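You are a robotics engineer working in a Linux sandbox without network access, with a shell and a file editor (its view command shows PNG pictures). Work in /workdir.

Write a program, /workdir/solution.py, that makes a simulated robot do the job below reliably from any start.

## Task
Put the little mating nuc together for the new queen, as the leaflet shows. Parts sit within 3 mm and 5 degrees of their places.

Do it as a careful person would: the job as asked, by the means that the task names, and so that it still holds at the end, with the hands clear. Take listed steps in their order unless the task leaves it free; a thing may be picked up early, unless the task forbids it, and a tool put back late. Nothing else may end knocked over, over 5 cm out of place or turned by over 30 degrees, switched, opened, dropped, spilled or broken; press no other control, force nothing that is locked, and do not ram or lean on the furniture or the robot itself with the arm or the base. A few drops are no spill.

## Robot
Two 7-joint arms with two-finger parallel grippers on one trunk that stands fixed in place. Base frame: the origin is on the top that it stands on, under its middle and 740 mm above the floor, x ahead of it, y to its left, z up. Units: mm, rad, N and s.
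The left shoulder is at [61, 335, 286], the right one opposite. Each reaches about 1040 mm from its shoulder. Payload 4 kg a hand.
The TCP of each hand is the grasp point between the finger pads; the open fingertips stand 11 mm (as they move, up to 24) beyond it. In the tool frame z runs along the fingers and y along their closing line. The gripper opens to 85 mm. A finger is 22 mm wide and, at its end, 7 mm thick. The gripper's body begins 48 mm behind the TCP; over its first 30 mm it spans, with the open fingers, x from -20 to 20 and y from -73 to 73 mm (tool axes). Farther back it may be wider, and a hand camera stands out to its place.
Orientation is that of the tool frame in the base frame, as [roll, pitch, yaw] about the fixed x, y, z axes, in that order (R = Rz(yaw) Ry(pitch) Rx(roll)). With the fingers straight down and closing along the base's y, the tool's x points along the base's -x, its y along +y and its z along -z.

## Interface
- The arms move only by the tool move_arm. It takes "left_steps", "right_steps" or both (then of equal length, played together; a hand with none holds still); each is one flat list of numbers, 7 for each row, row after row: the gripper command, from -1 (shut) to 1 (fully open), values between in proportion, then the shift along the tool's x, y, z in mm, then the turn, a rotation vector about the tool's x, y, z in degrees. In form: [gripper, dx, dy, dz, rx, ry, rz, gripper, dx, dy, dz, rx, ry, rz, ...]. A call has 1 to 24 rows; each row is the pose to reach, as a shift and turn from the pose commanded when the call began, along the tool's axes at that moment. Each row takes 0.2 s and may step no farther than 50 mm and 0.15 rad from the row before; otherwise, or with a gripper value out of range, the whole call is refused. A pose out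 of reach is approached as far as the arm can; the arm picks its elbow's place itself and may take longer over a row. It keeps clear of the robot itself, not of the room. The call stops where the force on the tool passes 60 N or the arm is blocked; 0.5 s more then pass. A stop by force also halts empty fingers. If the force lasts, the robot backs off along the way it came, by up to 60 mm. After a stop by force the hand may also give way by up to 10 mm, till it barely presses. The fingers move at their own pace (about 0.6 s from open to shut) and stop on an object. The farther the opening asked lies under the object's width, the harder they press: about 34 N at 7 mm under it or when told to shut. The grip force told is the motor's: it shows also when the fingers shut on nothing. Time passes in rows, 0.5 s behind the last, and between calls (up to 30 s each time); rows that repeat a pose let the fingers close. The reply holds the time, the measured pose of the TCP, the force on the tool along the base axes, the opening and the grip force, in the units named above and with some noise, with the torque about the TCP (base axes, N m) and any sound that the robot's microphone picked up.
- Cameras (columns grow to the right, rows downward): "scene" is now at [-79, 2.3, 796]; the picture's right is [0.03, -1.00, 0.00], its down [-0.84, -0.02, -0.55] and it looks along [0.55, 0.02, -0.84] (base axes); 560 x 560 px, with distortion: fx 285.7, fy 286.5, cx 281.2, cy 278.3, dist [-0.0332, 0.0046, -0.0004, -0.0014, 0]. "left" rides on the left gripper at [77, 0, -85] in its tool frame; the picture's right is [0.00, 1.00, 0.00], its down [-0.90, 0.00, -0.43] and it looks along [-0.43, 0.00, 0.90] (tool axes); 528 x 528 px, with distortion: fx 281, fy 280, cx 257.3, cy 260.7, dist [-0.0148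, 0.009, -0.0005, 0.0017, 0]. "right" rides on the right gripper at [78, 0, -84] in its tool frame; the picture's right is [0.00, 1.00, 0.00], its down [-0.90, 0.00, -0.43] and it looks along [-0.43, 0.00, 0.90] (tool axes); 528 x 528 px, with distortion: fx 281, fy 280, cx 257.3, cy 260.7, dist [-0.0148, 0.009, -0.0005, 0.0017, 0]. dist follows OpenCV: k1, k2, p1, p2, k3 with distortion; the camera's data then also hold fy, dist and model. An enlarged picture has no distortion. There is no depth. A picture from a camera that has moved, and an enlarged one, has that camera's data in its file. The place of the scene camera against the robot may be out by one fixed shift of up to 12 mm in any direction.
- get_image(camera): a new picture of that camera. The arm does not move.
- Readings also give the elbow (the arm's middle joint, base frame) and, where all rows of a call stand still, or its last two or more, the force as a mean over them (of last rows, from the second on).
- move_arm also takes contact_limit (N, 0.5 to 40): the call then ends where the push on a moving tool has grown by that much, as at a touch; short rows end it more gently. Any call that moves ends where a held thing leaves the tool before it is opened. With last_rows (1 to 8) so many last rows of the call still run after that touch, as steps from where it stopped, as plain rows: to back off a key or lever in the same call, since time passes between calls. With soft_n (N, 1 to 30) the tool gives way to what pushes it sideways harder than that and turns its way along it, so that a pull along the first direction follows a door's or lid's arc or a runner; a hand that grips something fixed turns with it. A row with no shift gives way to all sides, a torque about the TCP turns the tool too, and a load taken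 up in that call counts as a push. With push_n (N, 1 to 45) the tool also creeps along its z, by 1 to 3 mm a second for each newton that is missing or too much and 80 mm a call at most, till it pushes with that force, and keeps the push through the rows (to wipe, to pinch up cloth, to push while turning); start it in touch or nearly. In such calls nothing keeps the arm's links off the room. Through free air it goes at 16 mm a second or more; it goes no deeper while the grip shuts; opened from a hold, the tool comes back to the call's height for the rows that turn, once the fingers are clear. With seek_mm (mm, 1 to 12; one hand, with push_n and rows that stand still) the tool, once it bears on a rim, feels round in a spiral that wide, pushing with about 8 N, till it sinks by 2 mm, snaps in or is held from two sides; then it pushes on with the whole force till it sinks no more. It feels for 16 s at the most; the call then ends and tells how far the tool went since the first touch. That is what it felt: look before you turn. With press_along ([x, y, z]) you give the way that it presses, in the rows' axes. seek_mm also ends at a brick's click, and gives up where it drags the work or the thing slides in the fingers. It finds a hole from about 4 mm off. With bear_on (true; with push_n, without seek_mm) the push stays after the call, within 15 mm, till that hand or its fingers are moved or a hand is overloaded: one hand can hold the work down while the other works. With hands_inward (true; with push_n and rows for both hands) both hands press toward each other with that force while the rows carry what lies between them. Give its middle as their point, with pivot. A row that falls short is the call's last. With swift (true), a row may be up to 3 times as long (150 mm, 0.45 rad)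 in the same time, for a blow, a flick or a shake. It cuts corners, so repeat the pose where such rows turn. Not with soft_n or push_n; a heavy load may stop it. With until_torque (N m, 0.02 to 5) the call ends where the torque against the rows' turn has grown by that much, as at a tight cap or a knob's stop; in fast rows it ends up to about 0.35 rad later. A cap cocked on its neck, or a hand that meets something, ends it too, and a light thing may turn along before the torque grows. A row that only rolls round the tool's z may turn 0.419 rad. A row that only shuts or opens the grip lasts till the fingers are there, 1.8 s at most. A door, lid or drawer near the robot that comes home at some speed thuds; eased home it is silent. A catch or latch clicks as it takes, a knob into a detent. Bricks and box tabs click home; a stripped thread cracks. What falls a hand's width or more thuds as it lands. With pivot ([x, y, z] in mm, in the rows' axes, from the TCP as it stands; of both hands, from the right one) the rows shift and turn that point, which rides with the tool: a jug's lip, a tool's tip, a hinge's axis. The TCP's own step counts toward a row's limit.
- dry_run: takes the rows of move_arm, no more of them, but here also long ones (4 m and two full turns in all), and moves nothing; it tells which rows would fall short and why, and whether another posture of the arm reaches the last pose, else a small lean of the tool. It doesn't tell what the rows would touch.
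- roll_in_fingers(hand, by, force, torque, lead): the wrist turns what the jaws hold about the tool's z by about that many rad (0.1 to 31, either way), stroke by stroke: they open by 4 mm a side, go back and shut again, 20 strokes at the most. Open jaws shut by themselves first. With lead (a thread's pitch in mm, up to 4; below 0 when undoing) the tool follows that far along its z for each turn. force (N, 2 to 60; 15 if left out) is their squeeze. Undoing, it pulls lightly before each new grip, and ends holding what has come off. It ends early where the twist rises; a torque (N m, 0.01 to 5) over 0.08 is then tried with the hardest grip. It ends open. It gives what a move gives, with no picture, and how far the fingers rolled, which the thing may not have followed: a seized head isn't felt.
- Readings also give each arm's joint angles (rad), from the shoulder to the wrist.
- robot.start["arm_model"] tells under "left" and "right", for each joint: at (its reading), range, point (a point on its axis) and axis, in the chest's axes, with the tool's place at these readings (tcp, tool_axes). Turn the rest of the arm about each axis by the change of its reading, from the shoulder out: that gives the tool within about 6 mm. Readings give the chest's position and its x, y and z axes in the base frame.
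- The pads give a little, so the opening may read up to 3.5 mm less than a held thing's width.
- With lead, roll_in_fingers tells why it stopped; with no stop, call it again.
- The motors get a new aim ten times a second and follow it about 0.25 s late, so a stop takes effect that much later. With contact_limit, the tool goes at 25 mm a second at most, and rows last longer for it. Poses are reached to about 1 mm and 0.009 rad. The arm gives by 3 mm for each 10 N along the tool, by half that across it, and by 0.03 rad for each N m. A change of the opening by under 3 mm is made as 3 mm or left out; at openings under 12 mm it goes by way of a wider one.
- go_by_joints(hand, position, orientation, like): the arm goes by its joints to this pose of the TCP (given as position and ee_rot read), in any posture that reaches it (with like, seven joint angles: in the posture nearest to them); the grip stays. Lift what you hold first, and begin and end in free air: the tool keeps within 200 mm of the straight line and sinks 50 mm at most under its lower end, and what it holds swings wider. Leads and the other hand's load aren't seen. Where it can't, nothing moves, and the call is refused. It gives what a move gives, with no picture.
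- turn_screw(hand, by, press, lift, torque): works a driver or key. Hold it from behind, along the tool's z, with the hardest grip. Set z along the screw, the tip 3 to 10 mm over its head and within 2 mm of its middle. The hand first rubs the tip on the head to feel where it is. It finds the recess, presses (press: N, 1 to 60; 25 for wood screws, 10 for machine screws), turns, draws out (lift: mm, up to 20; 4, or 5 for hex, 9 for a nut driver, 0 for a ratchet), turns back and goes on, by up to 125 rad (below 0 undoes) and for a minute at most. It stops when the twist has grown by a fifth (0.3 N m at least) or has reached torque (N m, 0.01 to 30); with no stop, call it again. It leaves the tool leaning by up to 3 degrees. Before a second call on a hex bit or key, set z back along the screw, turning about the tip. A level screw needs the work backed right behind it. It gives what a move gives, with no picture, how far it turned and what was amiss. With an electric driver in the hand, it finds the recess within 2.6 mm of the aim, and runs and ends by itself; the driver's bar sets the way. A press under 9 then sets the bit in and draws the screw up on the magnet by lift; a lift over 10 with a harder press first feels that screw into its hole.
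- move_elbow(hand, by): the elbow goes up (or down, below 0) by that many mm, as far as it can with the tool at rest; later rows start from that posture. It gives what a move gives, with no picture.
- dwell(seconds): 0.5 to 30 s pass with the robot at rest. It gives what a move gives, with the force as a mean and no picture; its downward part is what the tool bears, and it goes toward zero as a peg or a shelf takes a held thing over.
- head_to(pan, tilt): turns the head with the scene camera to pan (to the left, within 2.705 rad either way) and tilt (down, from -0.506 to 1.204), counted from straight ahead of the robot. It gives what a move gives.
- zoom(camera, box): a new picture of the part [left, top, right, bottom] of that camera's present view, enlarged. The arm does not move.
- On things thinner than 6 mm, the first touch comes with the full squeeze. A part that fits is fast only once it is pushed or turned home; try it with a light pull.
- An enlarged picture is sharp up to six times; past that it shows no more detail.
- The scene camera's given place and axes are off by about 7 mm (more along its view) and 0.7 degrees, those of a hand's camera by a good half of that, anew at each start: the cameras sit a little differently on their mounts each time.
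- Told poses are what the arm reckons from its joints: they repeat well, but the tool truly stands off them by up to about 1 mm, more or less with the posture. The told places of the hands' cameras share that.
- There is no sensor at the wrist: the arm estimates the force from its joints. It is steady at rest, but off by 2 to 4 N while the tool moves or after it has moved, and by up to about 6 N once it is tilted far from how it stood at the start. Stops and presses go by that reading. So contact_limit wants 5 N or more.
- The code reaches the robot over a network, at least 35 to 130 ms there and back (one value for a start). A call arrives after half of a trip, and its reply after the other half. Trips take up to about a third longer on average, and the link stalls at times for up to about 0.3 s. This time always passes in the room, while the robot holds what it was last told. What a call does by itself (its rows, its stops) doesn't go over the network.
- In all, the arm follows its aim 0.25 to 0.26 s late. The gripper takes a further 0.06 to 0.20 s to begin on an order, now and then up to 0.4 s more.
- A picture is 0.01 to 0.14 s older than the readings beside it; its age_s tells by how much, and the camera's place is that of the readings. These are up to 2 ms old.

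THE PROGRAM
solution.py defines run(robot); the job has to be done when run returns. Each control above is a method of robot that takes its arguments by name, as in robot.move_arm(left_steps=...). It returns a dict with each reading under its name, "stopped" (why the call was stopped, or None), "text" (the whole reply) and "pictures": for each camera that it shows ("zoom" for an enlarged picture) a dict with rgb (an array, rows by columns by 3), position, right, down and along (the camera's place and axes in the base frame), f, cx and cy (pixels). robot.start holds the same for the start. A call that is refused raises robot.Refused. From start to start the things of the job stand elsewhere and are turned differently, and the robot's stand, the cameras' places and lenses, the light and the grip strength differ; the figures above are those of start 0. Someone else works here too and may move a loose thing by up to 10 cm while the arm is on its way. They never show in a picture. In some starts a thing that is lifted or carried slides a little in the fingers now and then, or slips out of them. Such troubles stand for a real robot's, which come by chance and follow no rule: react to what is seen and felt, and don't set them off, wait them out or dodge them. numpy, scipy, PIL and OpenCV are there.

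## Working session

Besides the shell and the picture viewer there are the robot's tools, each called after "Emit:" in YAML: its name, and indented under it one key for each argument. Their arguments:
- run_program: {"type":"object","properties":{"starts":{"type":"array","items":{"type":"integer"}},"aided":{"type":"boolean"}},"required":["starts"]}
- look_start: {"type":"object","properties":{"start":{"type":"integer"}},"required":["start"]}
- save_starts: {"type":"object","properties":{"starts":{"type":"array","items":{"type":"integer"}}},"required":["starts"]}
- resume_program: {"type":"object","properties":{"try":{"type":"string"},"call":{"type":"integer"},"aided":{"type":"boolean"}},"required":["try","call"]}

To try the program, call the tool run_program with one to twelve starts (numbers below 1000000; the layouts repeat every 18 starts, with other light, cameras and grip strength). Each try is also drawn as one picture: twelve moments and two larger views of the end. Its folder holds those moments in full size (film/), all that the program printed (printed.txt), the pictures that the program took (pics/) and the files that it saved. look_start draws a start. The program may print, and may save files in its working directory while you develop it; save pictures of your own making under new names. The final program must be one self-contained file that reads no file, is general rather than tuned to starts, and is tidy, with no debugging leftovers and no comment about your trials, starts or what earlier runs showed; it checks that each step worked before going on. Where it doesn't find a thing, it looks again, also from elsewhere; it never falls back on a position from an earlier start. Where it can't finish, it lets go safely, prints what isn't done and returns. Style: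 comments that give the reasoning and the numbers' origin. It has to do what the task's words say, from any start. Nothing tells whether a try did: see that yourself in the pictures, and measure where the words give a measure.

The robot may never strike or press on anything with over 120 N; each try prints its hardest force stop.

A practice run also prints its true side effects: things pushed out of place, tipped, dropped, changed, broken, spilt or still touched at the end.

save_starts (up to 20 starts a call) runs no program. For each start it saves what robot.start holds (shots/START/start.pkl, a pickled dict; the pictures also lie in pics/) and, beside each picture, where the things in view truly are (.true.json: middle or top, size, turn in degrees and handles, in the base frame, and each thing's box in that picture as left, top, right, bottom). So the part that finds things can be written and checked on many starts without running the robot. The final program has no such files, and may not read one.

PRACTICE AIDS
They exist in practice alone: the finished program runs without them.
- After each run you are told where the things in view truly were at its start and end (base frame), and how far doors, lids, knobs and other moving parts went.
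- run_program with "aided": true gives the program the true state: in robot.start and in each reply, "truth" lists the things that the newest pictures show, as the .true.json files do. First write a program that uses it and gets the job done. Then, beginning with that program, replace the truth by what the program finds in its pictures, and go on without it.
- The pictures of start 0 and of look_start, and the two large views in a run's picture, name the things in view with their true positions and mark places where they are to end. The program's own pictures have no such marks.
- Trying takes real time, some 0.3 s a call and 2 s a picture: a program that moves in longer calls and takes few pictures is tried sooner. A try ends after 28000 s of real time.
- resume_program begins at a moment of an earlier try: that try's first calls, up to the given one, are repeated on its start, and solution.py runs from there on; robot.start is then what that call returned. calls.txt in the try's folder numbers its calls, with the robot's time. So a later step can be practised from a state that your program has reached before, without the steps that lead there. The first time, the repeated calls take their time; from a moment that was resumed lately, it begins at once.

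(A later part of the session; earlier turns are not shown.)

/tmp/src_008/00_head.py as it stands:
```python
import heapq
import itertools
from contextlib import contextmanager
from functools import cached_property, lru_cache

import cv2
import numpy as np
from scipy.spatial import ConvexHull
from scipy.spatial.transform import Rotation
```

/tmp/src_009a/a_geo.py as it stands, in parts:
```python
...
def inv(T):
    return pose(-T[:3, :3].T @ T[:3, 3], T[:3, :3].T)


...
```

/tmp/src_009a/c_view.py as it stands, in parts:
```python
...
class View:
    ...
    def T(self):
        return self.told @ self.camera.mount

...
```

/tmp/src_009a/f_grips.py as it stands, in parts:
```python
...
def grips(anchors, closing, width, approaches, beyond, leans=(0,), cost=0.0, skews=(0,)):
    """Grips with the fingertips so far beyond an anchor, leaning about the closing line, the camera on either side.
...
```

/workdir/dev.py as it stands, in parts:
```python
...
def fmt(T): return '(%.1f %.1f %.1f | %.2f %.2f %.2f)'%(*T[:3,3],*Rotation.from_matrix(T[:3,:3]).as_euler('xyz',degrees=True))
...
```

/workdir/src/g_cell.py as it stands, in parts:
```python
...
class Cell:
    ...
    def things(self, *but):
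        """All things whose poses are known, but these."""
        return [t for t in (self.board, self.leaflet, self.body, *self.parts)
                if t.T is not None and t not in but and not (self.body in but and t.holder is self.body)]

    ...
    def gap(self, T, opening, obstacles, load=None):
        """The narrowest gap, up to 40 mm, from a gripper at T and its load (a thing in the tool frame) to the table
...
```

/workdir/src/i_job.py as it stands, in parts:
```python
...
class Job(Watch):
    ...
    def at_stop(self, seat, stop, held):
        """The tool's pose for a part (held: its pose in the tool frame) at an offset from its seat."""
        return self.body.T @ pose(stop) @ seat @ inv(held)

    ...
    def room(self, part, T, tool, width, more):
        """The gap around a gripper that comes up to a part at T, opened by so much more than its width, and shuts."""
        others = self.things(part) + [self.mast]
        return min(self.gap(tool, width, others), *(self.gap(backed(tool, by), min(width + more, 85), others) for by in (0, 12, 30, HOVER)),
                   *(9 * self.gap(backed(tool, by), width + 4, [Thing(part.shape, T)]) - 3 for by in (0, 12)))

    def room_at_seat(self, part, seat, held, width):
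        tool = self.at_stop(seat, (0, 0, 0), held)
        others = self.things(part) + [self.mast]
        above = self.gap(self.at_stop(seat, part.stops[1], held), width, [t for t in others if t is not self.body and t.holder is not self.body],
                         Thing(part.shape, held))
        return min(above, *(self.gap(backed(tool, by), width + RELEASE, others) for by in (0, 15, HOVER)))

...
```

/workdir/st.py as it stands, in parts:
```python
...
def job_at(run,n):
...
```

```bash
cd /workdir; python lg.py 009_start34 11 70 | grep -v "DRY\|close_on\|^$" | cut -c1-260 | tail -n +6
```

```text
#345 t534 l feel_to n=4 err [ 0.1 -0.1 0.4] 0.13 F [-0.8 0.9 -2.1] o15.9 
#346 t534 l travel n=1 err [-0.6 0.5 0.1] 0.17 F [-1.3 0. -4. ] o15.9  v104l 0.52 d0.9 slid (-1.7 0.0 -1.1|-0.0 -0.1 0.0) inbody (31.4 -318.2 24.8|0.1 -0.1 86.1)
#349 t538 l travel n=15 err [ 1.1 -0.7 -1.4] 0.34 F [-0.1 0.8 -3.6] o15.9  v105l v106r |b 0.43 d0.9 0.47 d0.2 JOINT slid (-1.8 0.0 -1.2|-0.1 -0.1 0.1) inbody (0.0 -1.2 152.0|-0.1 -0.2 0.1)
#354 t546 l feel_to<lower n=8 err [ 0. -0.5 -0.7] 0.00 F [ 1.2 -0.7 -1.2] o15.9  v107l v108r |b 0.59 d2.2 0.42 d0.2 JOINT slid (-1.8 -0.0 -1.1|-0.1 -0.1 0.1) inbody (-0.1 0.2 113.4|-0.1 -0.2 0.1)
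#357 t549 l feel_to<lower n=6 err [-0.4 0.3 -0. ] 0.00 F [ 0.9 1.4 -0.2] o15.9 
#358 t552 l feel_to<lower n=6 err [0.4 0. 4.2] 0.00 F [1.5 2. 1. ] o15.9 STOP 6 v109l v110r |b 0.44 d3.3 0.43 d0.1 JOINT slid (-1.8 -0.0 -1.1|-0.1 -0.1 0.1) inbody (2.0 -1.8 93.2|-0.2 -0.2 -0.0)
 ENTRY roof False (2.0 -1.8 -3.8|-0.2 -0.2 -0.0)
#361 t554 l rise_to n=3 err [-0.3 0.3 -0.4] 0.00 F [-1.1 0.3 -2.3] o15.9  v111l v112r |b 0.45 d5.4 0.44 d0.1 JOINT slid (-1.7 -0.0 -1.1|-0.1 -0.1 0.1) inbody (-0.1 0.3 124.3|-0.1 -0.2 0.1)
#364 t556 l feel_to<lower n=2 err [ 0.4 -0.3 0.2] 0.00 F [-1.4 -0.9 -0.3] o15.9  v113l v114r |b 0.56 d1.9 0.42 d0.1 JOINT slid (-1.8 -0.0 -1.1|-0.1 -0.1 0.1) inbody (-0.4 0.1 115.2|-0.1 -0.2 0.1)
#367 t558 l feel_to<lower n=5 err [ 0.1 0.2 -0.3] 0.11 F [-0.2 -0.9 -2. ] o15.9 
#368 t560 l feel_to<lower n=6 err [-0.3 0.1 4.4] 0.00 F [ 0.3 -0.5 -0.9] o15.9 STOP 6 v115l v116r |b 0.45 d3.6 0.43 d0.1 JOINT slid (-1.8 -0.0 -1.2|-0.1 -0.2 0.0) inbody (2.7 -1.9 93.5|-0.1 -0.2 -0.1)
 ENTRY roof False (2.7 -1.9 -3.5|-0.1 -0.2 -0.1)
#371 t563 l rise_to n=3 err [-0.4 0.2 -0.2] 0.11 F [-1.1 -0.7 -3.3] o15.9  v117l v118r |b 0.46 d5.2 0.43 d0.2 JOINT slid (-1.8 -0.0 -1.1|-0.1 -0.1 0.1) inbody (0.8 0.1 123.7|-0.1 -0.3 0.1)
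#374 t565 l feel_to<lower n=2 err [ 0.6 -0.2 0. ] 0.00 F [-1.5 -0.6 -1.3] o15.9  v119l v120r |b 0.53 d1.7 0.42 d0.1 JOINT slid (-1.8 0.0 -1.1|-0.1 -0.1 0.1) inbody (-0.6 -0.1 114.9|-0.1 -0.2 0.0)
#377 t568 l feel_to<lower n=6 err [-0.3 0. 0.2] 0.11 F [-0.6 0.3 -1.5] o15.9 
#378 t570 l feel_to<lower n=6 err [-0.2 0.1 4.7] 0.00 F [-1.3 0.5 -0.2] o15.9 STOP 6 v121l v122r |b 0.43 d3.7 0.43 d0.2 JOINT slid (-1.8 -0.0 -1.2|-0.1 -0.1 0.0) inbody (2.5 -2.3 93.1|-0.2 -0.2 -0.1)
 ENTRY roof False (2.5 -2.3 -3.9|-0.2 -0.2 -0.1)
#381 t572 l rise_to n=3 err [-0.2 -0.2 0. ] 0.11 F [ 0.5 -0.4 -4.4] o15.9  v123l v124r |b 0.45 d5.7 0.44 d0.2 JOINT slid (-1.8 0.0 -1.2|-0.1 -0.1 0.1) inbody (0.2 0.3 124.6|-0.1 -0.3 0.0)
#384 t574 l feel_to n=1 err [-0.1 -0.6 -0.3] 0.28 F [ 0.8 -0.6 -3.4] o15.9  v125l v126r |b 0.62 d1.7 0.44 d0.0 JOINT slid (-1.8 0.0 -1.2|-0.1 -0.1 0.1) inbody (0.3 0.9 121.1|-0.1 -0.3 -0.0)
#387 t576 l feel_to<lower n=2 err [ 0.5 0.3 -0.2] 0.11 F [ 0.1 0. -2. ] o15.9  v127l v128r |b 0.60 d1.6 0.42 d0.0 JOINT slid (-1.8 0.0 -1.2|-0.1 -0.1 0.1) inbody (-0.2 -0.6 114.5|-0.1 -0.3 0.1)
#390 t578 l feel_to<lower n=1 err [0.3 0.3 0.2] 0.00 F [-0.1 0.4 -1.1] o15.9 
#391 t579 l feel_to<lower n=5 err [ 0.1 -1.6 3.3] 0.50 F [-0.7 -1.7 4.6] o16.3 
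 ENTRY roof False (-0.1 1.9 6.3|-0.6 -0.1 -0.0)
#392 t580 l rise_to n=2 err [-0.2 2.1 -2.9] 0.46 F [-0.7 -2.1 -3.5] o15.9  v129l v130r |b 0.67 d2.4 0.41 d0.7 JOINT slid (-1.8 0.1 -1.3|-0.4 -0.2 0.1) inbody (-0.1 1.3 118.0|-0.4 -0.1 -0.0)
#395 t582 l feel_to n=1 err [-0.3 -0.5 -0.7] 0.39 F [-1.2 -2.5 -3.2] o15.9  v131l v132r |b 0.58 d1.3 0.41 d0.3 JOINT slid (-1.8 0.1 -1.4|-0.3 -0.2 0.2) inbody (-0.4 3.6 121.9|0.4 0.4 -0.0)
#398 t584 l feel_to n=1 err [ 0.4 -0.1 0.5] 0.31 F [-0.9 -3.2 -2.3] o15.9  v133l v134r |b 0.58 d2.5 0.40 d0.3 JOINT slid (-1.8 0.1 -1.2|-0.4 -0.1 0.2) inbody (0.1 -3.0 120.3|-0.4 -0.2 0.0)
#401 t586 l feel_to<lower n=2 err [-0.1 0.3 -0.2] 0.00 F [-1.4 -3. -1.7] o15.9  v135l v136r |b 0.63 d1.4 0.40 d0.0 JOINT slid (-1.8 0.1 -1.2|-0.3 -0.1 0.2) inbody (-0.1 -1.4 114.7|-0.4 -0.2 0.0)
#404 t588 l feel_to<lower n=5 err [ 0. -0.3 -0.1] 0.11 F [ 0.1 -2.7 -0.9] o15.9 
#405 t590 l feel_to<lower n=6 err [ 0.4 -0.2 4.8] 0.11 F [ 0.5 -2.7 1.3] o15.9 STOP 6 v137l v138r |b 0.56 d1.4 0.44 d0.6 JOINT slid (-1.8 -0.0 -1.3|-0.2 -0.1 0.1) inbody (-0.0 -1.2 95.9|-0.1 -0.2 -0.0)
 ENTRY roof (-0.0 -1.2 -1.1|-0.1 -0.2 -0.0)
#408 t593 l jaws<let_go n=1 err [ 0. 0. -0.1] 0.00 F [ 0.8 -3.1 1.1] o21.5 
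#409 t595 l let_go n=4 err [-0.3 0.4 0.1] 0.29 F [-1.1 -1.2 -1.4] o85.1  v139l |b 0.00 d0.0 0.67 d2.2 (438.1 61.0 106.0|-0.0 -0.1 -176.3) inbody (0.9 -1.3 95.9|-0.0 -0.1 0.1)
```

```bash
cd /workdir; export OMP_NUM_THREADS=1 OPENBLAS_NUM_THREADS=1; grep -n "install comb\|view" runs/009_start18/log.txt | grep -B1 "install comb" | cut -c1-80; cat > p3.py <<'E'
from st import *
job,v=job_at('009_start18',int(sys.argv[1])); 
for p in job.steps[2][:2]:
    if p.holder is not job.body: p.T=p.seats[0]; p.holder=job.body
p=job.steps[2][2]
for g in p.grips[:10]:
  seat=p.seats[0]; held=inv(g.T); tool=job.at_stop(seat,(0,0,0),held)
  print(fmt(g.T),'%.1f'%job.room_at_seat(p,seat,held,12),'%.1f'%job.room(p,p.T,p.T@g.T,12,16),[(t.name[:5],round(float(job.gap(tool,17,[t])),1)) for t in job.things(p)[2:] if job.gap(tool,17,[t])<5])
E
python p3.py 38
```

```text
120:#84 view 25 left insert
123:==== install comb frame
--
158:#108 view 33 right insert
161:==== install comb frame
--
194:#129 view 41 right insert
197:==== install comb frame
(0.0 0.0 94.5 | 180.00 0.00 90.00) -0.9 15.0 [('queen', -0.9)]
(0.0 0.0 94.5 | 180.00 0.00 -90.00) -0.9 15.0 [('queen', -0.9)]
(0.0 -4.3 94.0 | -180.00 -12.00 90.00) -1.6 15.0 [('queen', -1.6)]
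(0.0 -4.3 94.0 | -180.00 12.00 -90.00) -1.6 15.0 [('queen', -1.6)]
(0.0 4.3 94.0 | 180.00 12.00 90.00) -1.6 15.0 [('queen', -1.6)]
(0.0 4.3 94.0 | 180.00 -12.00 -90.00) -1.6 15.0 [('queen', -1.6)]
(0.0 -8.7 92.6 | -180.00 -25.00 90.00) -2.4 15.0 [('queen', -2.4)]
(0.0 -8.7 92.6 | -180.00 25.00 -90.00) -2.4 15.0 [('queen', -2.4)]
(0.0 8.7 92.6 | 180.00 25.00 90.00) -2.4 15.0 [('queen', -2.4)]
(0.0 8.7 92.6 | 180.00 -25.00 -90.00) -2.4 15.0 [('queen', -2.4)]
```

```bash
cd /workdir && wc -l src/*.py && cat build.py && cat dbg.py && ls
```

```text
    11 src/00_head.py
   247 src/a_geo.py
   128 src/b_parts.py
   274 src/c_view.py
   189 src/d_find.py
    95 src/e_arm.py
   110 src/f_grips.py
   253 src/g_cell.py
   208 src/h_watch.py
   442 src/i_job.py
  1957 total
import glob,sys
s=''.join(open(f).read() for f in sorted(glob.glob('/workdir/src/*.py')))
if 'final' not in sys.argv: s+='\n\n'+open('/workdir/dbg.py').read()+''.join(open(f).read() for f in sys.argv[1:])
open('/workdir/solution.py','w').write(s); print(len(s.splitlines()),'lines')
# ---- practice-only logging, appended to the program by build.py
import os, pickle, sys, time
LOG = open("log.txt", "w")
def _f(T):
    return "None" if T is None else "(%.1f %.1f %.1f|%.1f %.1f %.1f)" % (*T[:3, 3], *Rotation.from_matrix(T[:3, :3]).as_euler("xyz", degrees=True))
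def _who():
    f, names = sys._getframe(2), []
    while f and len(names) < 4:
        if f.f_code.co_name[0] not in "_<" and f.f_code.co_name not in ("run", "install", "work_through"):
            names.append(f.f_code.co_name)
        f = f.f_back
    return "<".join(names)
def _log(*a):
    print(*a, file=LOG, flush=True)
_S = dict(n=0, calls=0, clock=0); _CAP = [900]; _MOVES = []
_run0 = run
def run(robot):
    try:
        _run0(robot)
    except KeyboardInterrupt:
        print("capped")
    finally:
        pickle.dump(_MOVES, open("moves.pk", "wb"))
def _wrap(cls, name):
    def deco(fn):
        old = getattr(cls, name)
        setattr(cls, name, lambda self, *a, **k: fn(old, self, *a, **k))
    return deco
@_wrap(Cell, "take_in")
def _take_in(old, self, reply):
    _S["calls"] += 1; _S["clock"] = reply["clock"]; _S["reply"] = reply
    return old(self, reply)
@_wrap(Cell, "play")
def _play(old, self, arm, rows, **k):
    stopped = "exc"
    if _S["clock"] > _CAP[0]:
        _CAP[0] = 1e9; raise KeyboardInterrupt
    _MOVES.append((arm.name, arm.T, rows[-1], k))
    try:
        stopped = old(self, arm, rows, **k)
        return stopped
    finally:
        r = _S["reply"]; _MOVES[-1] += (arm.T, stopped, _S["calls"])
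        _log("#%d t%.0f %s %s n=%d" % (_S["calls"], _S["clock"], arm.name[0], _who(), len(rows)), _f(arm.T), "err", np.round(arm.T[:3, 3] - rows[-1][:3, 3], 1), "%.2f" % angle(arm.T, rows[-1]),
             "F", np.round(arm.force, 1), "o%.1f" % arm.opening, np.round(arm.q, 1) if len(rows) > 8 and not k else "", "STOP " + stopped[:90] if stopped else "")
@_wrap(Cell, "look")
def _look(old, self, arm, *a):
    v = old(self, arm, *a)
    _S["n"] += 1; _S["calls"] += 1; v.n = _S["n"]
    cv2.imwrite("v%03d.png" % v.n, v.rgb[:, :, ::-1])
    pickle.dump(dict(f=v.f, centre=v.centre, told=v.told, camera=v.camera.name, mount=v.camera.mount, cast=v.camera.cast, tools=v.tools, openings=v.openings, balls=v.balls, state=_state(self)), open("v%03d.pk" % v.n, "wb"))
    _log("#%d view %d %s %s" % (_S["calls"], v.n, v.camera.name, _who()))
    return v
def _state(job):
    return [(t.T, "body" if t.holder is job.body else t.holder) for t in (job.board, job.leaflet, job.body, *job.parts)]
@_wrap(Watch, "track")
def _track(old, self, part, views, *a):
    before = part.T; score = old(self, part, views, *a)
    extra = "" if part is self.body else " inbody " + _f(inv(self.body.T) @ part.place(self.tools()))
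    _log("   track", getattr(part, "name", "seen"), "%.2f" % score, "d%.1f" % displacement(part.shape, before, part.T), _f(part.T), extra)
    pickle.dump(_state(self), open("s%03d.pk" % views[-1].n, "wb"))
    return score
@_wrap(Watch, "track_held")
def _held(old, self, part, views, **k):
    before = part.T; slip = old(self, part, views, **k)
    _log("   track", part.name, "%.2f" % agreement(views, part, self.things()), "d%.1f" % displacement(part.shape, before, part.T), "SLIP %.1f" % slip if slip else "", "JOINT" if k.get("side") else "",
         "slid " + _f(part.T @ part.grip.T), "inbody " + _f(inv(self.body.T) @ part.place(self.tools())))
    pickle.dump(_state(self), open("s%03d.pk" % views[-1].n, "wb"))
    return slip
@_wrap(Job, "try_entry")
def _entry(old, self, arm, part, seat, *a):
    ok = old(self, arm, part, seat, *a)
    _log("   ENTRY", part.name, ok, _f(inv(seat) @ inv(self.body.T) @ arm.T @ part.T))
    return ok
_best_of = best_of
def best_of(thing, poses, views, *a, **k):
    r = _best_of(thing, poses, views, *a, **k)
    _log("   best", getattr(thing, "name", "board/leaflet"), _who(), " ".join("%.2f" % s for s, _ in r), _f(r[0][1]))
    return r
@_wrap(Watch, "survey")
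def _survey(old, self):
    old(self)
    _log("mounts", *[_f(c.mount) + str(np.round(c.cast[:2], 2)) for c in (self.scene, *(a.camera for a in self.arms.values()))])
    pickle.dump((_state(self), {c.name: (c.mount, c.cast) for c in (self.scene, *(a.camera for a in self.arms.values()))}), open("survey.pk", "wb"))
@_wrap(Watch, "inspect")
def _inspect(old, self, part):
    ok = old(self, part)
    for v in part.views:
        pickle.dump(_state(self), open("s%03d.pk" % v.n, "wb"))
    return ok
@_wrap(Job, "plan_pick")
def _plan(old, self, part):
    t = time.process_time(); arm, grip, opening = r = old(self, part)
    _log("== plan", part.name, arm.name, "w", grip.width, opening, "cost %.1f" % grip.cost, _f(grip.T), "lean %.0f" % lean(part.T @ grip.T), "%.1fs" % (time.process_time() - t))
    return r
@_wrap(Job, "install")
def _install(old, self, part):
    _log("==== install", part.name)
    try:
        return old(self, part)
    except Exception as e:
        _log("!!!!", repr(e))
        if not isinstance(e, Trouble):
            import traceback; _log(traceback.format_exc()); print("EXCEPTION", traceback.format_exc())
        raise
@_wrap(Cell, "travel")
def _travel(old, self, arm, goal, rows=None):
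    if rows is not None and len(rows) > 10 and hasattr(self.robot, "dry_run"):
        some = rows[::-1][::len(rows) // 20 + 1][::-1]; steps, last = [], np.zeros(3)
        for row in some:
            M = inv(arm.T) @ row; v = rotvec(M); steps += [float(x) for x in (arm.asked / 42.5 - 1, *M[:3, 3], *np.degrees(v))]
        try:
            r = self.robot.dry_run(**{arm.name + "_steps": steps}); _S["calls"] += 1
            if "fall short" in r["text"]:
                _log("   DRY", r["text"][:300])
        except Exception as e:
            _log("   DRY refused", str(e)[:200])
    q = arm.follow(arm.q, rows) if rows is not None and len(rows) > 10 else None
    old(self, arm, goal, rows)
    if q and np.abs(q[-1] - arm.q).max() > 0.4:
        _log("   QDIFF", np.round(q[-1], 1), np.round(arm.q, 1))
body.pkl
build.py
c1.py
c2.py
c3.py
c4.py
c5.py
cal1.pkl
cal13.pkl
cal2.pkl
cal4.pkl
cal7.pkl
col.pkl
data.py
dbg.py
dev.py
dimfit.py
e1.py
ed.py
lg.py
lib0.py
lib1.py
m.png
mont.py
mos.py
ov.py
p1.py
p2.py
p3.py
p4.py
pics
rect.py
rp.py
runs
shots
sim.py
solution.py
src
st.py
start0
t1.py
t10.py
t11.py
t12.py
t2.py
t20.py
t21.py
t22.py
t23.py
t24.py
t25.py
t26.py
t3.py
t4.py
t5.py
t6.py
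t7.py
t8.py
t9.py
tab.py
x1.py
```

```bash
cd /workdir && cat src/00_head.py src/a_geo.py src/b_parts.py
```

```text
import heapq
import itertools
from contextlib import contextmanager, suppress
from functools import cached_property, lru_cache

import cv2
import numpy as np
from scipy.spatial import ConvexHull
from scipy.spatial.transform import Rotation


# ---------------------------------------------------------------- poses (4 x 4 matrices, mm)

EX, EY, EZ = np.eye(3)
RANDOM = np.random.default_rng(1)


def unit(v):
    v = np.asarray(v, float)
    return v / (np.linalg.norm(v, axis=-1, keepdims=True) + 1e-12)


def pose(p=(0, 0, 0), R=None):
    T = np.eye(4)
    T[:3, 3] = p
    if R is not None:
        T[:3, :3] = R
    return T


def rot(vector):
    return cv2.Rodrigues(np.asarray(vector, float))[0]


def rotvec(R):
    return Rotation.from_matrix(R[:3, :3]).as_rotvec()


def turn(axis, degrees):
    return pose(R=rot(unit(axis) * np.radians(degrees)))


def shift(x=0.0, y=0.0, z=0.0):
    return pose((x, y, z))


def inv(T):
    return pose(-T[:3, :3].T @ T[:3, 3], T[:3, :3].T)


def apply(T, points):
    return np.asarray(points) @ T[:3, :3].T + T[:3, 3]


def angle(A, B):
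    """Degrees between the orientations of two poses."""
    return np.degrees(np.arccos(np.clip((np.sum(A[:3, :3] * B[:3, :3]) - 1) / 2, -1, 1)))


def apart(A, B):
    return np.linalg.norm(A[:3, 3] - B[:3, 3])


def heading(T):
    return np.degrees(np.arctan2(T[1, 0], T[0, 0]))


def tilt(T):
    return np.degrees(np.arccos(np.clip(T[2, 2], -1, 1)))


def nudged(T, step):
    """T shifted by step[:3] and turned about its own origin by step[3:], both in the parent's axes."""
    return pose(T[:3, 3] + step[:3], rot(step[3:]) @ T[:3, :3])


def step_between(A, B):
    return np.concatenate([B[:3, 3] - A[:3, 3], rotvec(B[:3, :3] @ A[:3, :3].T)])


def even_directions(count):
    z, a = 1 - (2 * np.arange(count) + 1) / count, np.arange(count) * np.pi * (3 - np.sqrt(5))
    return np.c_[np.sqrt(1 - z * z) * np.cos(a), np.sqrt(1 - z * z) * np.sin(a), z]


DIRECTIONS = even_directions(150)


# ---------------------------------------------------------------- shapes made of convex solids

class Solid:
    """A convex solid between two matching polygons; round ones show no creases along their side."""

    def __init__(self, low, high, colour, round_=False):
        self.low, self.high = np.array(low, float), np.array(high, float)
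        self.colour, self.round = colour, round_
        self.corners = np.vstack([self.low, self.high])
        middle = self.corners.mean(0)
        anchors = np.vstack([self.low, self.low[:1], self.high[:1]])
        cap = np.cross(self.low[1] - self.low[0], self.low[2] - self.low[1])
        normals = unit(np.vstack([np.cross(np.roll(self.low, -1, 0) - self.low, self.high - self.low), cap, cap]))
        self.normals = normals * np.sign(np.sum(normals * (anchors - middle), 1))[:, None]
        self.offsets = np.sum(self.normals * anchors, 1)

    def edges(self):
        """Each edge as (start, end, normal of one face, normal of the other, is it a crease)."""
        n, N = len(self.low), self.normals
        for i in range(n):
            j = (i + 1) % n
            yield self.low[i], self.low[j], N[i], N[n], True
            yield self.high[i], self.high[j], N[i], N[n + 1], True
            yield self.low[i], self.high[i], N[i], N[i - 1], not self.round

    def skin(self, gap):
        """Points spread over the faces, about gap apart, and the normal at each."""
        def spread(length):
            count = max(1, int(round(length / gap)))
            return (np.arange(count) + 0.5) / count

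        n, points, normals = len(self.low), [], []
        for i in range(n):
            a, b, c, d = self.low[i], self.low[(i + 1) % n], self.high[i], self.high[(i + 1) % n]
            side = np.linalg.norm(b - a)
            if self.round and i % max(1, int(gap / side)):
                continue
            for u in spread(side):
                for v in spread(np.linalg.norm(c - a)):
                    points.append((a + u * (b - a)) * (1 - v) + (c + u * (d - c)) * v)
                    normals.append(self.normals[i])
        for ring, normal in ((self.low, self.normals[n]), (self.high, self.normals[n + 1])):
            e1 = unit(ring[1] - ring[0])
            e2 = np.cross(normal, e1)
            u, v = (ring - ring[0]) @ e1, (ring - ring[0]) @ e2
            for a in u.min() + spread(np.ptp(u)) * np.ptp(u):
                for b in v.min() + spread(np.ptp(v)) * np.ptp(v):
                    p = ring[0] + a * e1 + b * e2
                    if np.all(self.normals @ p - self.offsets < 1e-6):
                        points.append(p)
                        normals.append(normal)
        return np.array(points), np.array(normals)


def box(x0, x1, y0, y1, z0, z1, colour=None):
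    ring = [(x0, y0), (x1, y0), (x1, y1), (x0, y1)]
    return Solid([(x, y, z0) for x, y in ring], [(x, y, z1) for x, y in ring], colour)


def cone(r0, r1, z0, z1, colour=None, x=0.0, y=0.0, sides=24):
    a = np.arange(sides) * 2 * np.pi / sides
    low, high = ([(x + r * np.cos(t), y + r * np.sin(t), z) for t in a] for r, z in ((r0, z0), (r1, z1)))
    return Solid(low, high, colour, round_=True)


class Shape:
    """A union of solids, with sample points along its edges and over its skin."""

    def __init__(self, solids, gap=3.0, holes=(), clear=False):
        self.solids, self.gap, self.holes, self.clear = solids, gap, holes, clear
        self.normals = np.vstack([s.normals for s in solids]).astype(np.float32)
        self.offsets = np.concatenate([s.offsets for s in solids]).astype(np.float32)
        self.firsts = np.cumsum([0] + [len(s.offsets) for s in solids[:-1]])
        self.corners = np.vstack([s.corners for s in solids])
        self.low, self.high = self.corners.min(0), self.corners.max(0)
        self.middle = (self.low + self.high) / 2
        self.radius = np.linalg.norm(self.corners - self.middle, axis=1).max()

    def distances(self, points):
        """For each point and solid: how far outside the point is (a lower bound; below 0 inside)."""
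        return np.maximum.reduceat(points.astype(np.float32) @ self.normals.T - self.offsets, self.firsts, axis=1)

    def distance(self, points):
        return self.distances(points).min(1)

    def entries(self, starts, ends, inset=0.0):
        """For each line and solid: at which share of the line it enters the solid, or inf."""
        first = np.atleast_2d(starts).astype(np.float32) @ self.normals.T - self.offsets + np.float32(inset)
        rate = ends.astype(np.float32) @ self.normals.T - self.offsets + np.float32(inset) - first
        rate[np.abs(rate) < 1e-6] = 1e-6
        cross = -first / rate
        enter = np.maximum(np.maximum.reduceat(np.where(rate < 0, cross, 0), self.firsts, axis=1), 0)
        leave = np.minimum(np.minimum.reduceat(np.where(rate > 0, cross, 1), self.firsts, axis=1), 1)
        return np.where(enter < leave, enter, np.inf)

    def hides(self, eye, points, inset=0.15):
        """Which of the points does the shape hide from the eye?"""
        return self.entries(eye, points, inset).min(1) < np.inf

    def colour_on(self, starts, ends):
        """The number of the first colour that each line meets, or -1."""
        entries = self.entries(starts, ends)
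        numbers = np.array([COLOUR_NUMBER[s.colour] for s in self.solids])
        return np.where(entries.min(1) < np.inf, numbers[entries.argmin(1)], -1)

    @cached_property
    def edges(self):
        """Samples along the edges, without the seams where solids of one colour join."""
        rows = []
        for solid in self.solids:
            for a, b, n1, n2, crease in solid.edges():
                count = max(1, int(round(np.linalg.norm(b - a) / self.gap)))
                rows += [(a + (k + 0.5) / count * (b - a), unit(b - a), n1, n2, crease, solid.colour)
                         for k in range(count)]
        points, along, n1, n2, crease, colour = (np.array(c) for c in zip(*rows))
        alike = colour[:, None] == np.array([s.colour for s in self.solids])
        keep = self.distance(points) > -0.05
        for side in (n1 - 0.5 * n2, n2 - 0.5 * n1):
            keep &= ~np.any((self.distances(points + 0.3 * side) < 0) & alike, axis=1) | ~crease
        edges = dict(points=points[keep], along=along[keep], n1=n1[keep], n2=n2[keep], crease=crease[keep],
                     colour=colour[keep])
        for x, y, z, r in self.holes:
            a = np.linspace(0, 2 * np.pi, int(4 * np.pi * r / self.gap), endpoint=False)
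            out = np.c_[np.cos(a), np.sin(a), 0 * a]
            ring = dict(points=(x, y, z) + r * out, along=np.cross(EZ, out), n1=np.tile(EZ, (len(a), 1)), n2=-out,
                        crease=np.ones(len(a), bool), colour=np.full(len(a), self.solids[0].colour))
            edges = {key: np.concatenate([edges[key], ring[key]]) for key in edges}
        return edges

    @cached_property
    def skin(self):
        """Samples over the faces that are open to the air."""
        parts = [s.skin(2 * self.gap) for s in self.solids]
        points, normals = (np.vstack(c) for c in zip(*parts))
        colour = np.concatenate([[COLOUR_NUMBER[s.colour]] * len(p) for s, (p, _) in zip(self.solids, parts)])
        keep = self.distance(points + 0.3 * normals) > 0
        return dict(points=points[keep], normals=normals[keep], colour=colour[keep])

    @cached_property
    def spots(self):
        """A few skin samples, and how much of the shape's picture each stands for when seen from each direction."""
        pick = RANDOM.permutation(len(self.skin["points"]))[:int(100 + self.radius / 2)]
        points, normals, colour = (self.skin[key][pick] for key in ("points", "normals", "colour"))
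        shares = np.array([np.maximum(normals @ d, 0) * ~self.hides(points + 1000 * d, points) for d in DIRECTIONS])
        return points, colour, (shares / shares.sum(1).max()).astype(np.float32)

    @cached_property
    def hull(self):
        corners = self.corners[ConvexHull(self.corners).vertices]
        return corners[np.unique(np.argmax(DIRECTIONS[::4] @ (corners - self.middle).T, 1))]

    @cached_property
    def probes(self):
        """Points enough to tell whether the shape touches something."""
        edge = self.edges["points"]
        return np.vstack([self.corners, edge[::max(1, len(edge) // 200)]])

    @cached_property
    def rests(self):
        """The turns in which the shape can lie on a flat top."""
        weight = self.skin["points"].mean(0)
        turns = []
        for plane in np.unique(np.round(ConvexHull(self.corners).equations, 4), axis=0):
            R = Rotation.align_vectors([-EZ], [plane[:3]])[0].as_matrix()
            foot = self.corners[self.corners @ plane[:3] + plane[3] > -0.1] @ R.T
            if cv2.pointPolygonTest(cv2.convexHull(foot[:, :2].astype(np.float32)), tuple(R[:2] @ weight), True) > 1:
                turns.append(R)
        return np.array(turns)


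# ---------------------------------------------------------------- the parts
# Sizes in mm, measured in close pictures. Each part's origin is the middle of its underside as it stands in the nuc.

# A colour is: log(red / green) and log(blue / green), both against the board's grey mat, the spread of each, and the
# range of the mean log level from deep shade to full light.
COLOURS = {
    "mat": (0.00, 0.00, 0.045, 0.04, 3.9, 4.95), "rack": (0.33, -0.10, 0.16, 0.09, 2.8, 4.5),
    "blue": (-0.08, 0.06, 0.05, 0.045, 4.2, 5.6), "white": (0.09, -0.02, 0.05, 0.06, 4.6, 5.7),
    "paper": (0.12, -0.07, 0.05, 0.07, 4.4, 5.6), "steel": (0.05, -0.02, 0.09, 0.09, 3.9, 5.5),
    "wood": (0.31, -0.33, 0.08, 0.09, 3.7, 5.4), "handle": (0.38, -0.35, 0.06, 0.08, 4.3, 5.3),
    "cork": (0.32, -0.34, 0.06, 0.07, 4.1, 5.3), "fondant": (0.18, -0.23, 0.05, 0.07, 4.0, 5.2),
    "comb": (0.34, -0.88, 0.11, 0.22, 3.6, 5.1), "yellow": (0.25, -1.15, 0.09, 0.32, 3.8, 5.4),
    "red": (1.03, -0.06, 0.22, 0.11, 3.5, 5.2), "green": (-0.50, -0.35, 0.18, 0.10, 3.4, 5.1),
    "orange": (0.62, -0.85, 0.12, 0.24, 3.9, 5.2), "black": (0.04, 0.03, 0.10, 0.08, 2.0, 4.35),
    "pad": (0.05, -0.02, 0.15, 0.15, 2.0, 5.0), "clear": (0.01, 0.02, 0.11, 0.11, 4.5, 5.6),
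}
COLOUR_NUMBER = {name: i for i, name in enumerate(COLOURS)}
COLOUR_TABLE = np.array(list(COLOURS.values()), np.float32)

MAT = 9.0  # the top of the board's mat
NOTCHES = (-72, -36, 0)  # along the body, for the frames
GROOVE = 26.1  # for the excluder
CHANNEL = 48  # to either side, on the outer wall, for the slides
FEED_HOLE, CELL_HOLE = 63, -18  # along the crown board


def prism(ring, axis, a, b, colour=None):
    """A polygon, given in the two other axes, drawn out along an axis from a to b."""
    return Solid(np.insert(np.array(ring, float), axis, a, 1), np.insert(np.array(ring, float), axis, b, 1), colour)


def body_shape():
    solids = [box(-94, 94, -54, 54, 0, 12, "wood")]
    for s in (1, -1):
        solids += [box(-108, 108, s * 61, s * 68, 0, 107, "blue"), box(s * 101, s * 108, -61, 61, 0, 107, "blue"),
                   box(-101, 101, s * 54, s * 61, 0, 85, "blue"), box(s * 94, s * 101, -54, 54, 0, 85, "blue"),
                   box(s * 94, s * 101, -61, 61, 85, 99, "wood"),
                   box(s * CHANNEL - 25, s * CHANNEL + 25, -75.6, -68, 4, 8, "steel")]
        for a, b in zip([-94] + [x + 6.75 for x in NOTCHES], [x - 6.75 for x in NOTCHES] + [94]):
            tooth = [(a, 85), (b, 85), (b, 96), (b - 2 * (b < 94), 99), (a + 2 * (a > -94), 99), (a, 96)]
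            solids.append(prism(tooth, 1, s * 54, s * 61, "steel"))
        for k in (1, -1):
            solids += [box(GROOVE + k * 2.25, GROOVE + k * 6.1, s * 48, s * 54, 12, 84.5, "wood"),
                       box(s * CHANNEL + k * 25, s * CHANNEL + k * 29, -75.6, -68, 4, 49, "steel"),
                       box(s * CHANNEL + k * 19, s * CHANNEL + k * 25, -75.6, -72.6, 8, 49, "steel")]
    return Shape(solids, 4)


def board_shape():
    """The board that the parts are laid out on, with its racks."""
    solids = [box(-430, 430, -160, 160, 0, 8.5, "wood"), box(-423, 423, -153, 153, 8.5, MAT, "mat"),
              cone(16.2, 16.2, MAT, 31, "rack", 50, -120), cone(21.2, 21.2, MAT, 31, "rack", 118, -120)]
    for s in (1, -1):
        solids += [box(x + s * 5.2, x + s * 12.2, -122, -28, MAT, 25, "rack") for x in (-175, -233, -291)]
        solids += [box(x - 23, x + 23, -115 + s * 2.2, -115 + s * 10, MAT, 28, "rack") for x in (-95, -20)]
        solids += [box(-349 + s * 2, -349 + s * 9, -115, -35, MAT, 25, "rack"),
                   box(275 + s * 66.8, 275 + s * 73.2, -143, -33, MAT, 19, "rack")]
    return Shape(solids, 8)


def slide_shape(colour):
    return Shape([box(-24, 24, -1.5, 1.5, 0, 74, colour), box(-7, 7, -22.3, -1.5, 60, 74, colour)], 2)


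BODY, BOARD = body_shape(), board_shape()
RACKS = Shape(BOARD.solids[2:])
LEAFLET = Shape([prism([(-96, 1), (-94, 0), (41, 264), (39, 265)], 0, -210, 210, "paper"),
                 box(-210, 210, -96, 96, 0, 2, "paper")], 10)
MAST = Shape([cone(55, 55, 0, 850, x=-15, sides=12)], 30)  # it carries the scene camera
FRAME = Shape([box(-6, 6, -60, 60, 66, 78, "wood"), box(-4, 4, -43, 43, 0, 7, "wood"),
               box(-2, 2, -43, 43, 7, 66, "comb"), *(box(-4, 4, s * 43, s * 48.5, 0, 66, "wood") for s in (1, -1))])
EXCLUDER = Shape([box(-1.5, 1.5, -53, 53, 0, 85, "yellow"), box(-6, 6, -30, 30, 75, 85, "yellow")])
FEEDER = Shape([box(-25, 25, -49, 49, 3, 46, "fondant"), box(-25, 25, -6, 6, 62, 74, "white"),
                box(-25, 25, -49, 49, 0, 3, "white"),
                *(box(s * 25, s * 28, -52, 52, 0, 74, "white") for s in (1, -1)),
                *(box(-25, 25, s * 49, s * 52, 0, 74, "white") for s in (1, -1))])
RED, GREEN = slide_shape("red"), slide_shape("green")
CROWN = Shape([box(-100, 100, -60, 60, 0, 3, "clear"), cone(7.5, 7.5, 3, 17, "black", 20)], 4,
              holes=[(CELL_HOLE, 0, 3, 8), (FEED_HOLE, 0, 3, 13)], clear=True)
PLUG = Shape([cone(5, 7.5, 0, 6, "orange"), cone(7.5, 7.5, 6, 19.5, "orange"), cone(12, 12, 19.5, 33, "orange")], 2)
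CORK = Shape([cone(11, 12, 0, 9, "cork"), cone(17, 17, 9, 22, "cork")], 2)
ROOF = Shape([box(-115, 115, -75, 75, 0, 32.5, "white"), box(-40, 40, -8, 8, 32.5, 52.5, "handle")], 5)


# ---------------------------------------------------------------- the gripper

def fingertip(opening):
    """How far the fingertips stand beyond the TCP: 11 mm when open, and they swing on links of 57.5 mm."""
    return 11 + np.sqrt(57.5 ** 2 - (37 - (85 - opening) / 2) ** 2) - 44


PADS = Shape([prism([(-11, -27), (11, -27), (11, 8.5), (9.5, 10), (-9.5, 10), (-11, 8.5)], 1, s * 42.5, s * 49, "pad")
              for s in (1, -1)], 1.5)  # of the open gripper, in its tool frame


@lru_cache(None)
def gripper_shape(opening, whole=True):
    """The gripper in its tool frame, as the other hand's camera shows it; not whole: what its own camera sees."""
    w, tip = opening / 2, fingertip(opening)
    solids = []
    for s in (1, -1):
        for half, ring in ((11, [(0, 0), (6.5, 0), (6.5, -39), (0, -39)]),
                           (8, [(6.5, -7), (12.5, -7), (27, -39), (6.5, -39)]),
                           (14.5, [(0, -39), (27, -39), (33, -52), (33, -60), (0, -60)])):
            solids.append(prism([(s * (w + y), tip + z) for y, z in ring], 0, -half, half))
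    swing = 0.68 - 0.8 * opening / 85  # of the 32 mm cranks that drive the fingers
    links = [(w + 33, tip - 60), (38 + 32 * np.cos(swing), -85 + 32 * np.sin(swing)), (45, -103)]
    solids.append(prism(links + [(-y, z) for y, z in links[::-1]], 0, -20, 20))
    if whole:
        solids += [cone(41, 41, -185, -90, sides=12), box(-54, -28, -17, 17, -122, -75),
                   box(38, 96, -21, 21, -122, -77), box(0, 74, -46, 46, -182, -143)]
    return Shape(solids)


@lru_cache(None)
def gripper_probes(opening):
    """Points over the gripper, and the room that each wants: none at the fingers, more where the model is coarse."""
    points, room = [], []
    for i, solid in enumerate(gripper_shape(opening).solids):
        gap, wanted = (4, 0) if i in (0, 3) else (7, 0) if i < 6 else (10, 1) if i == 6 else (22, 8)
        some = [a + (b - a) * np.linspace(0, 1, int(np.linalg.norm(b - a) / gap) + 2)[:-1, None]
                for a, b, *_ in solid.edges()]
        some = np.vstack(some + [solid.corners, solid.skin(1.5 * gap)[0]])
        points.append(some)
        room.append(np.full(len(some), wanted))
    return np.vstack(points), np.concatenate(room)
```

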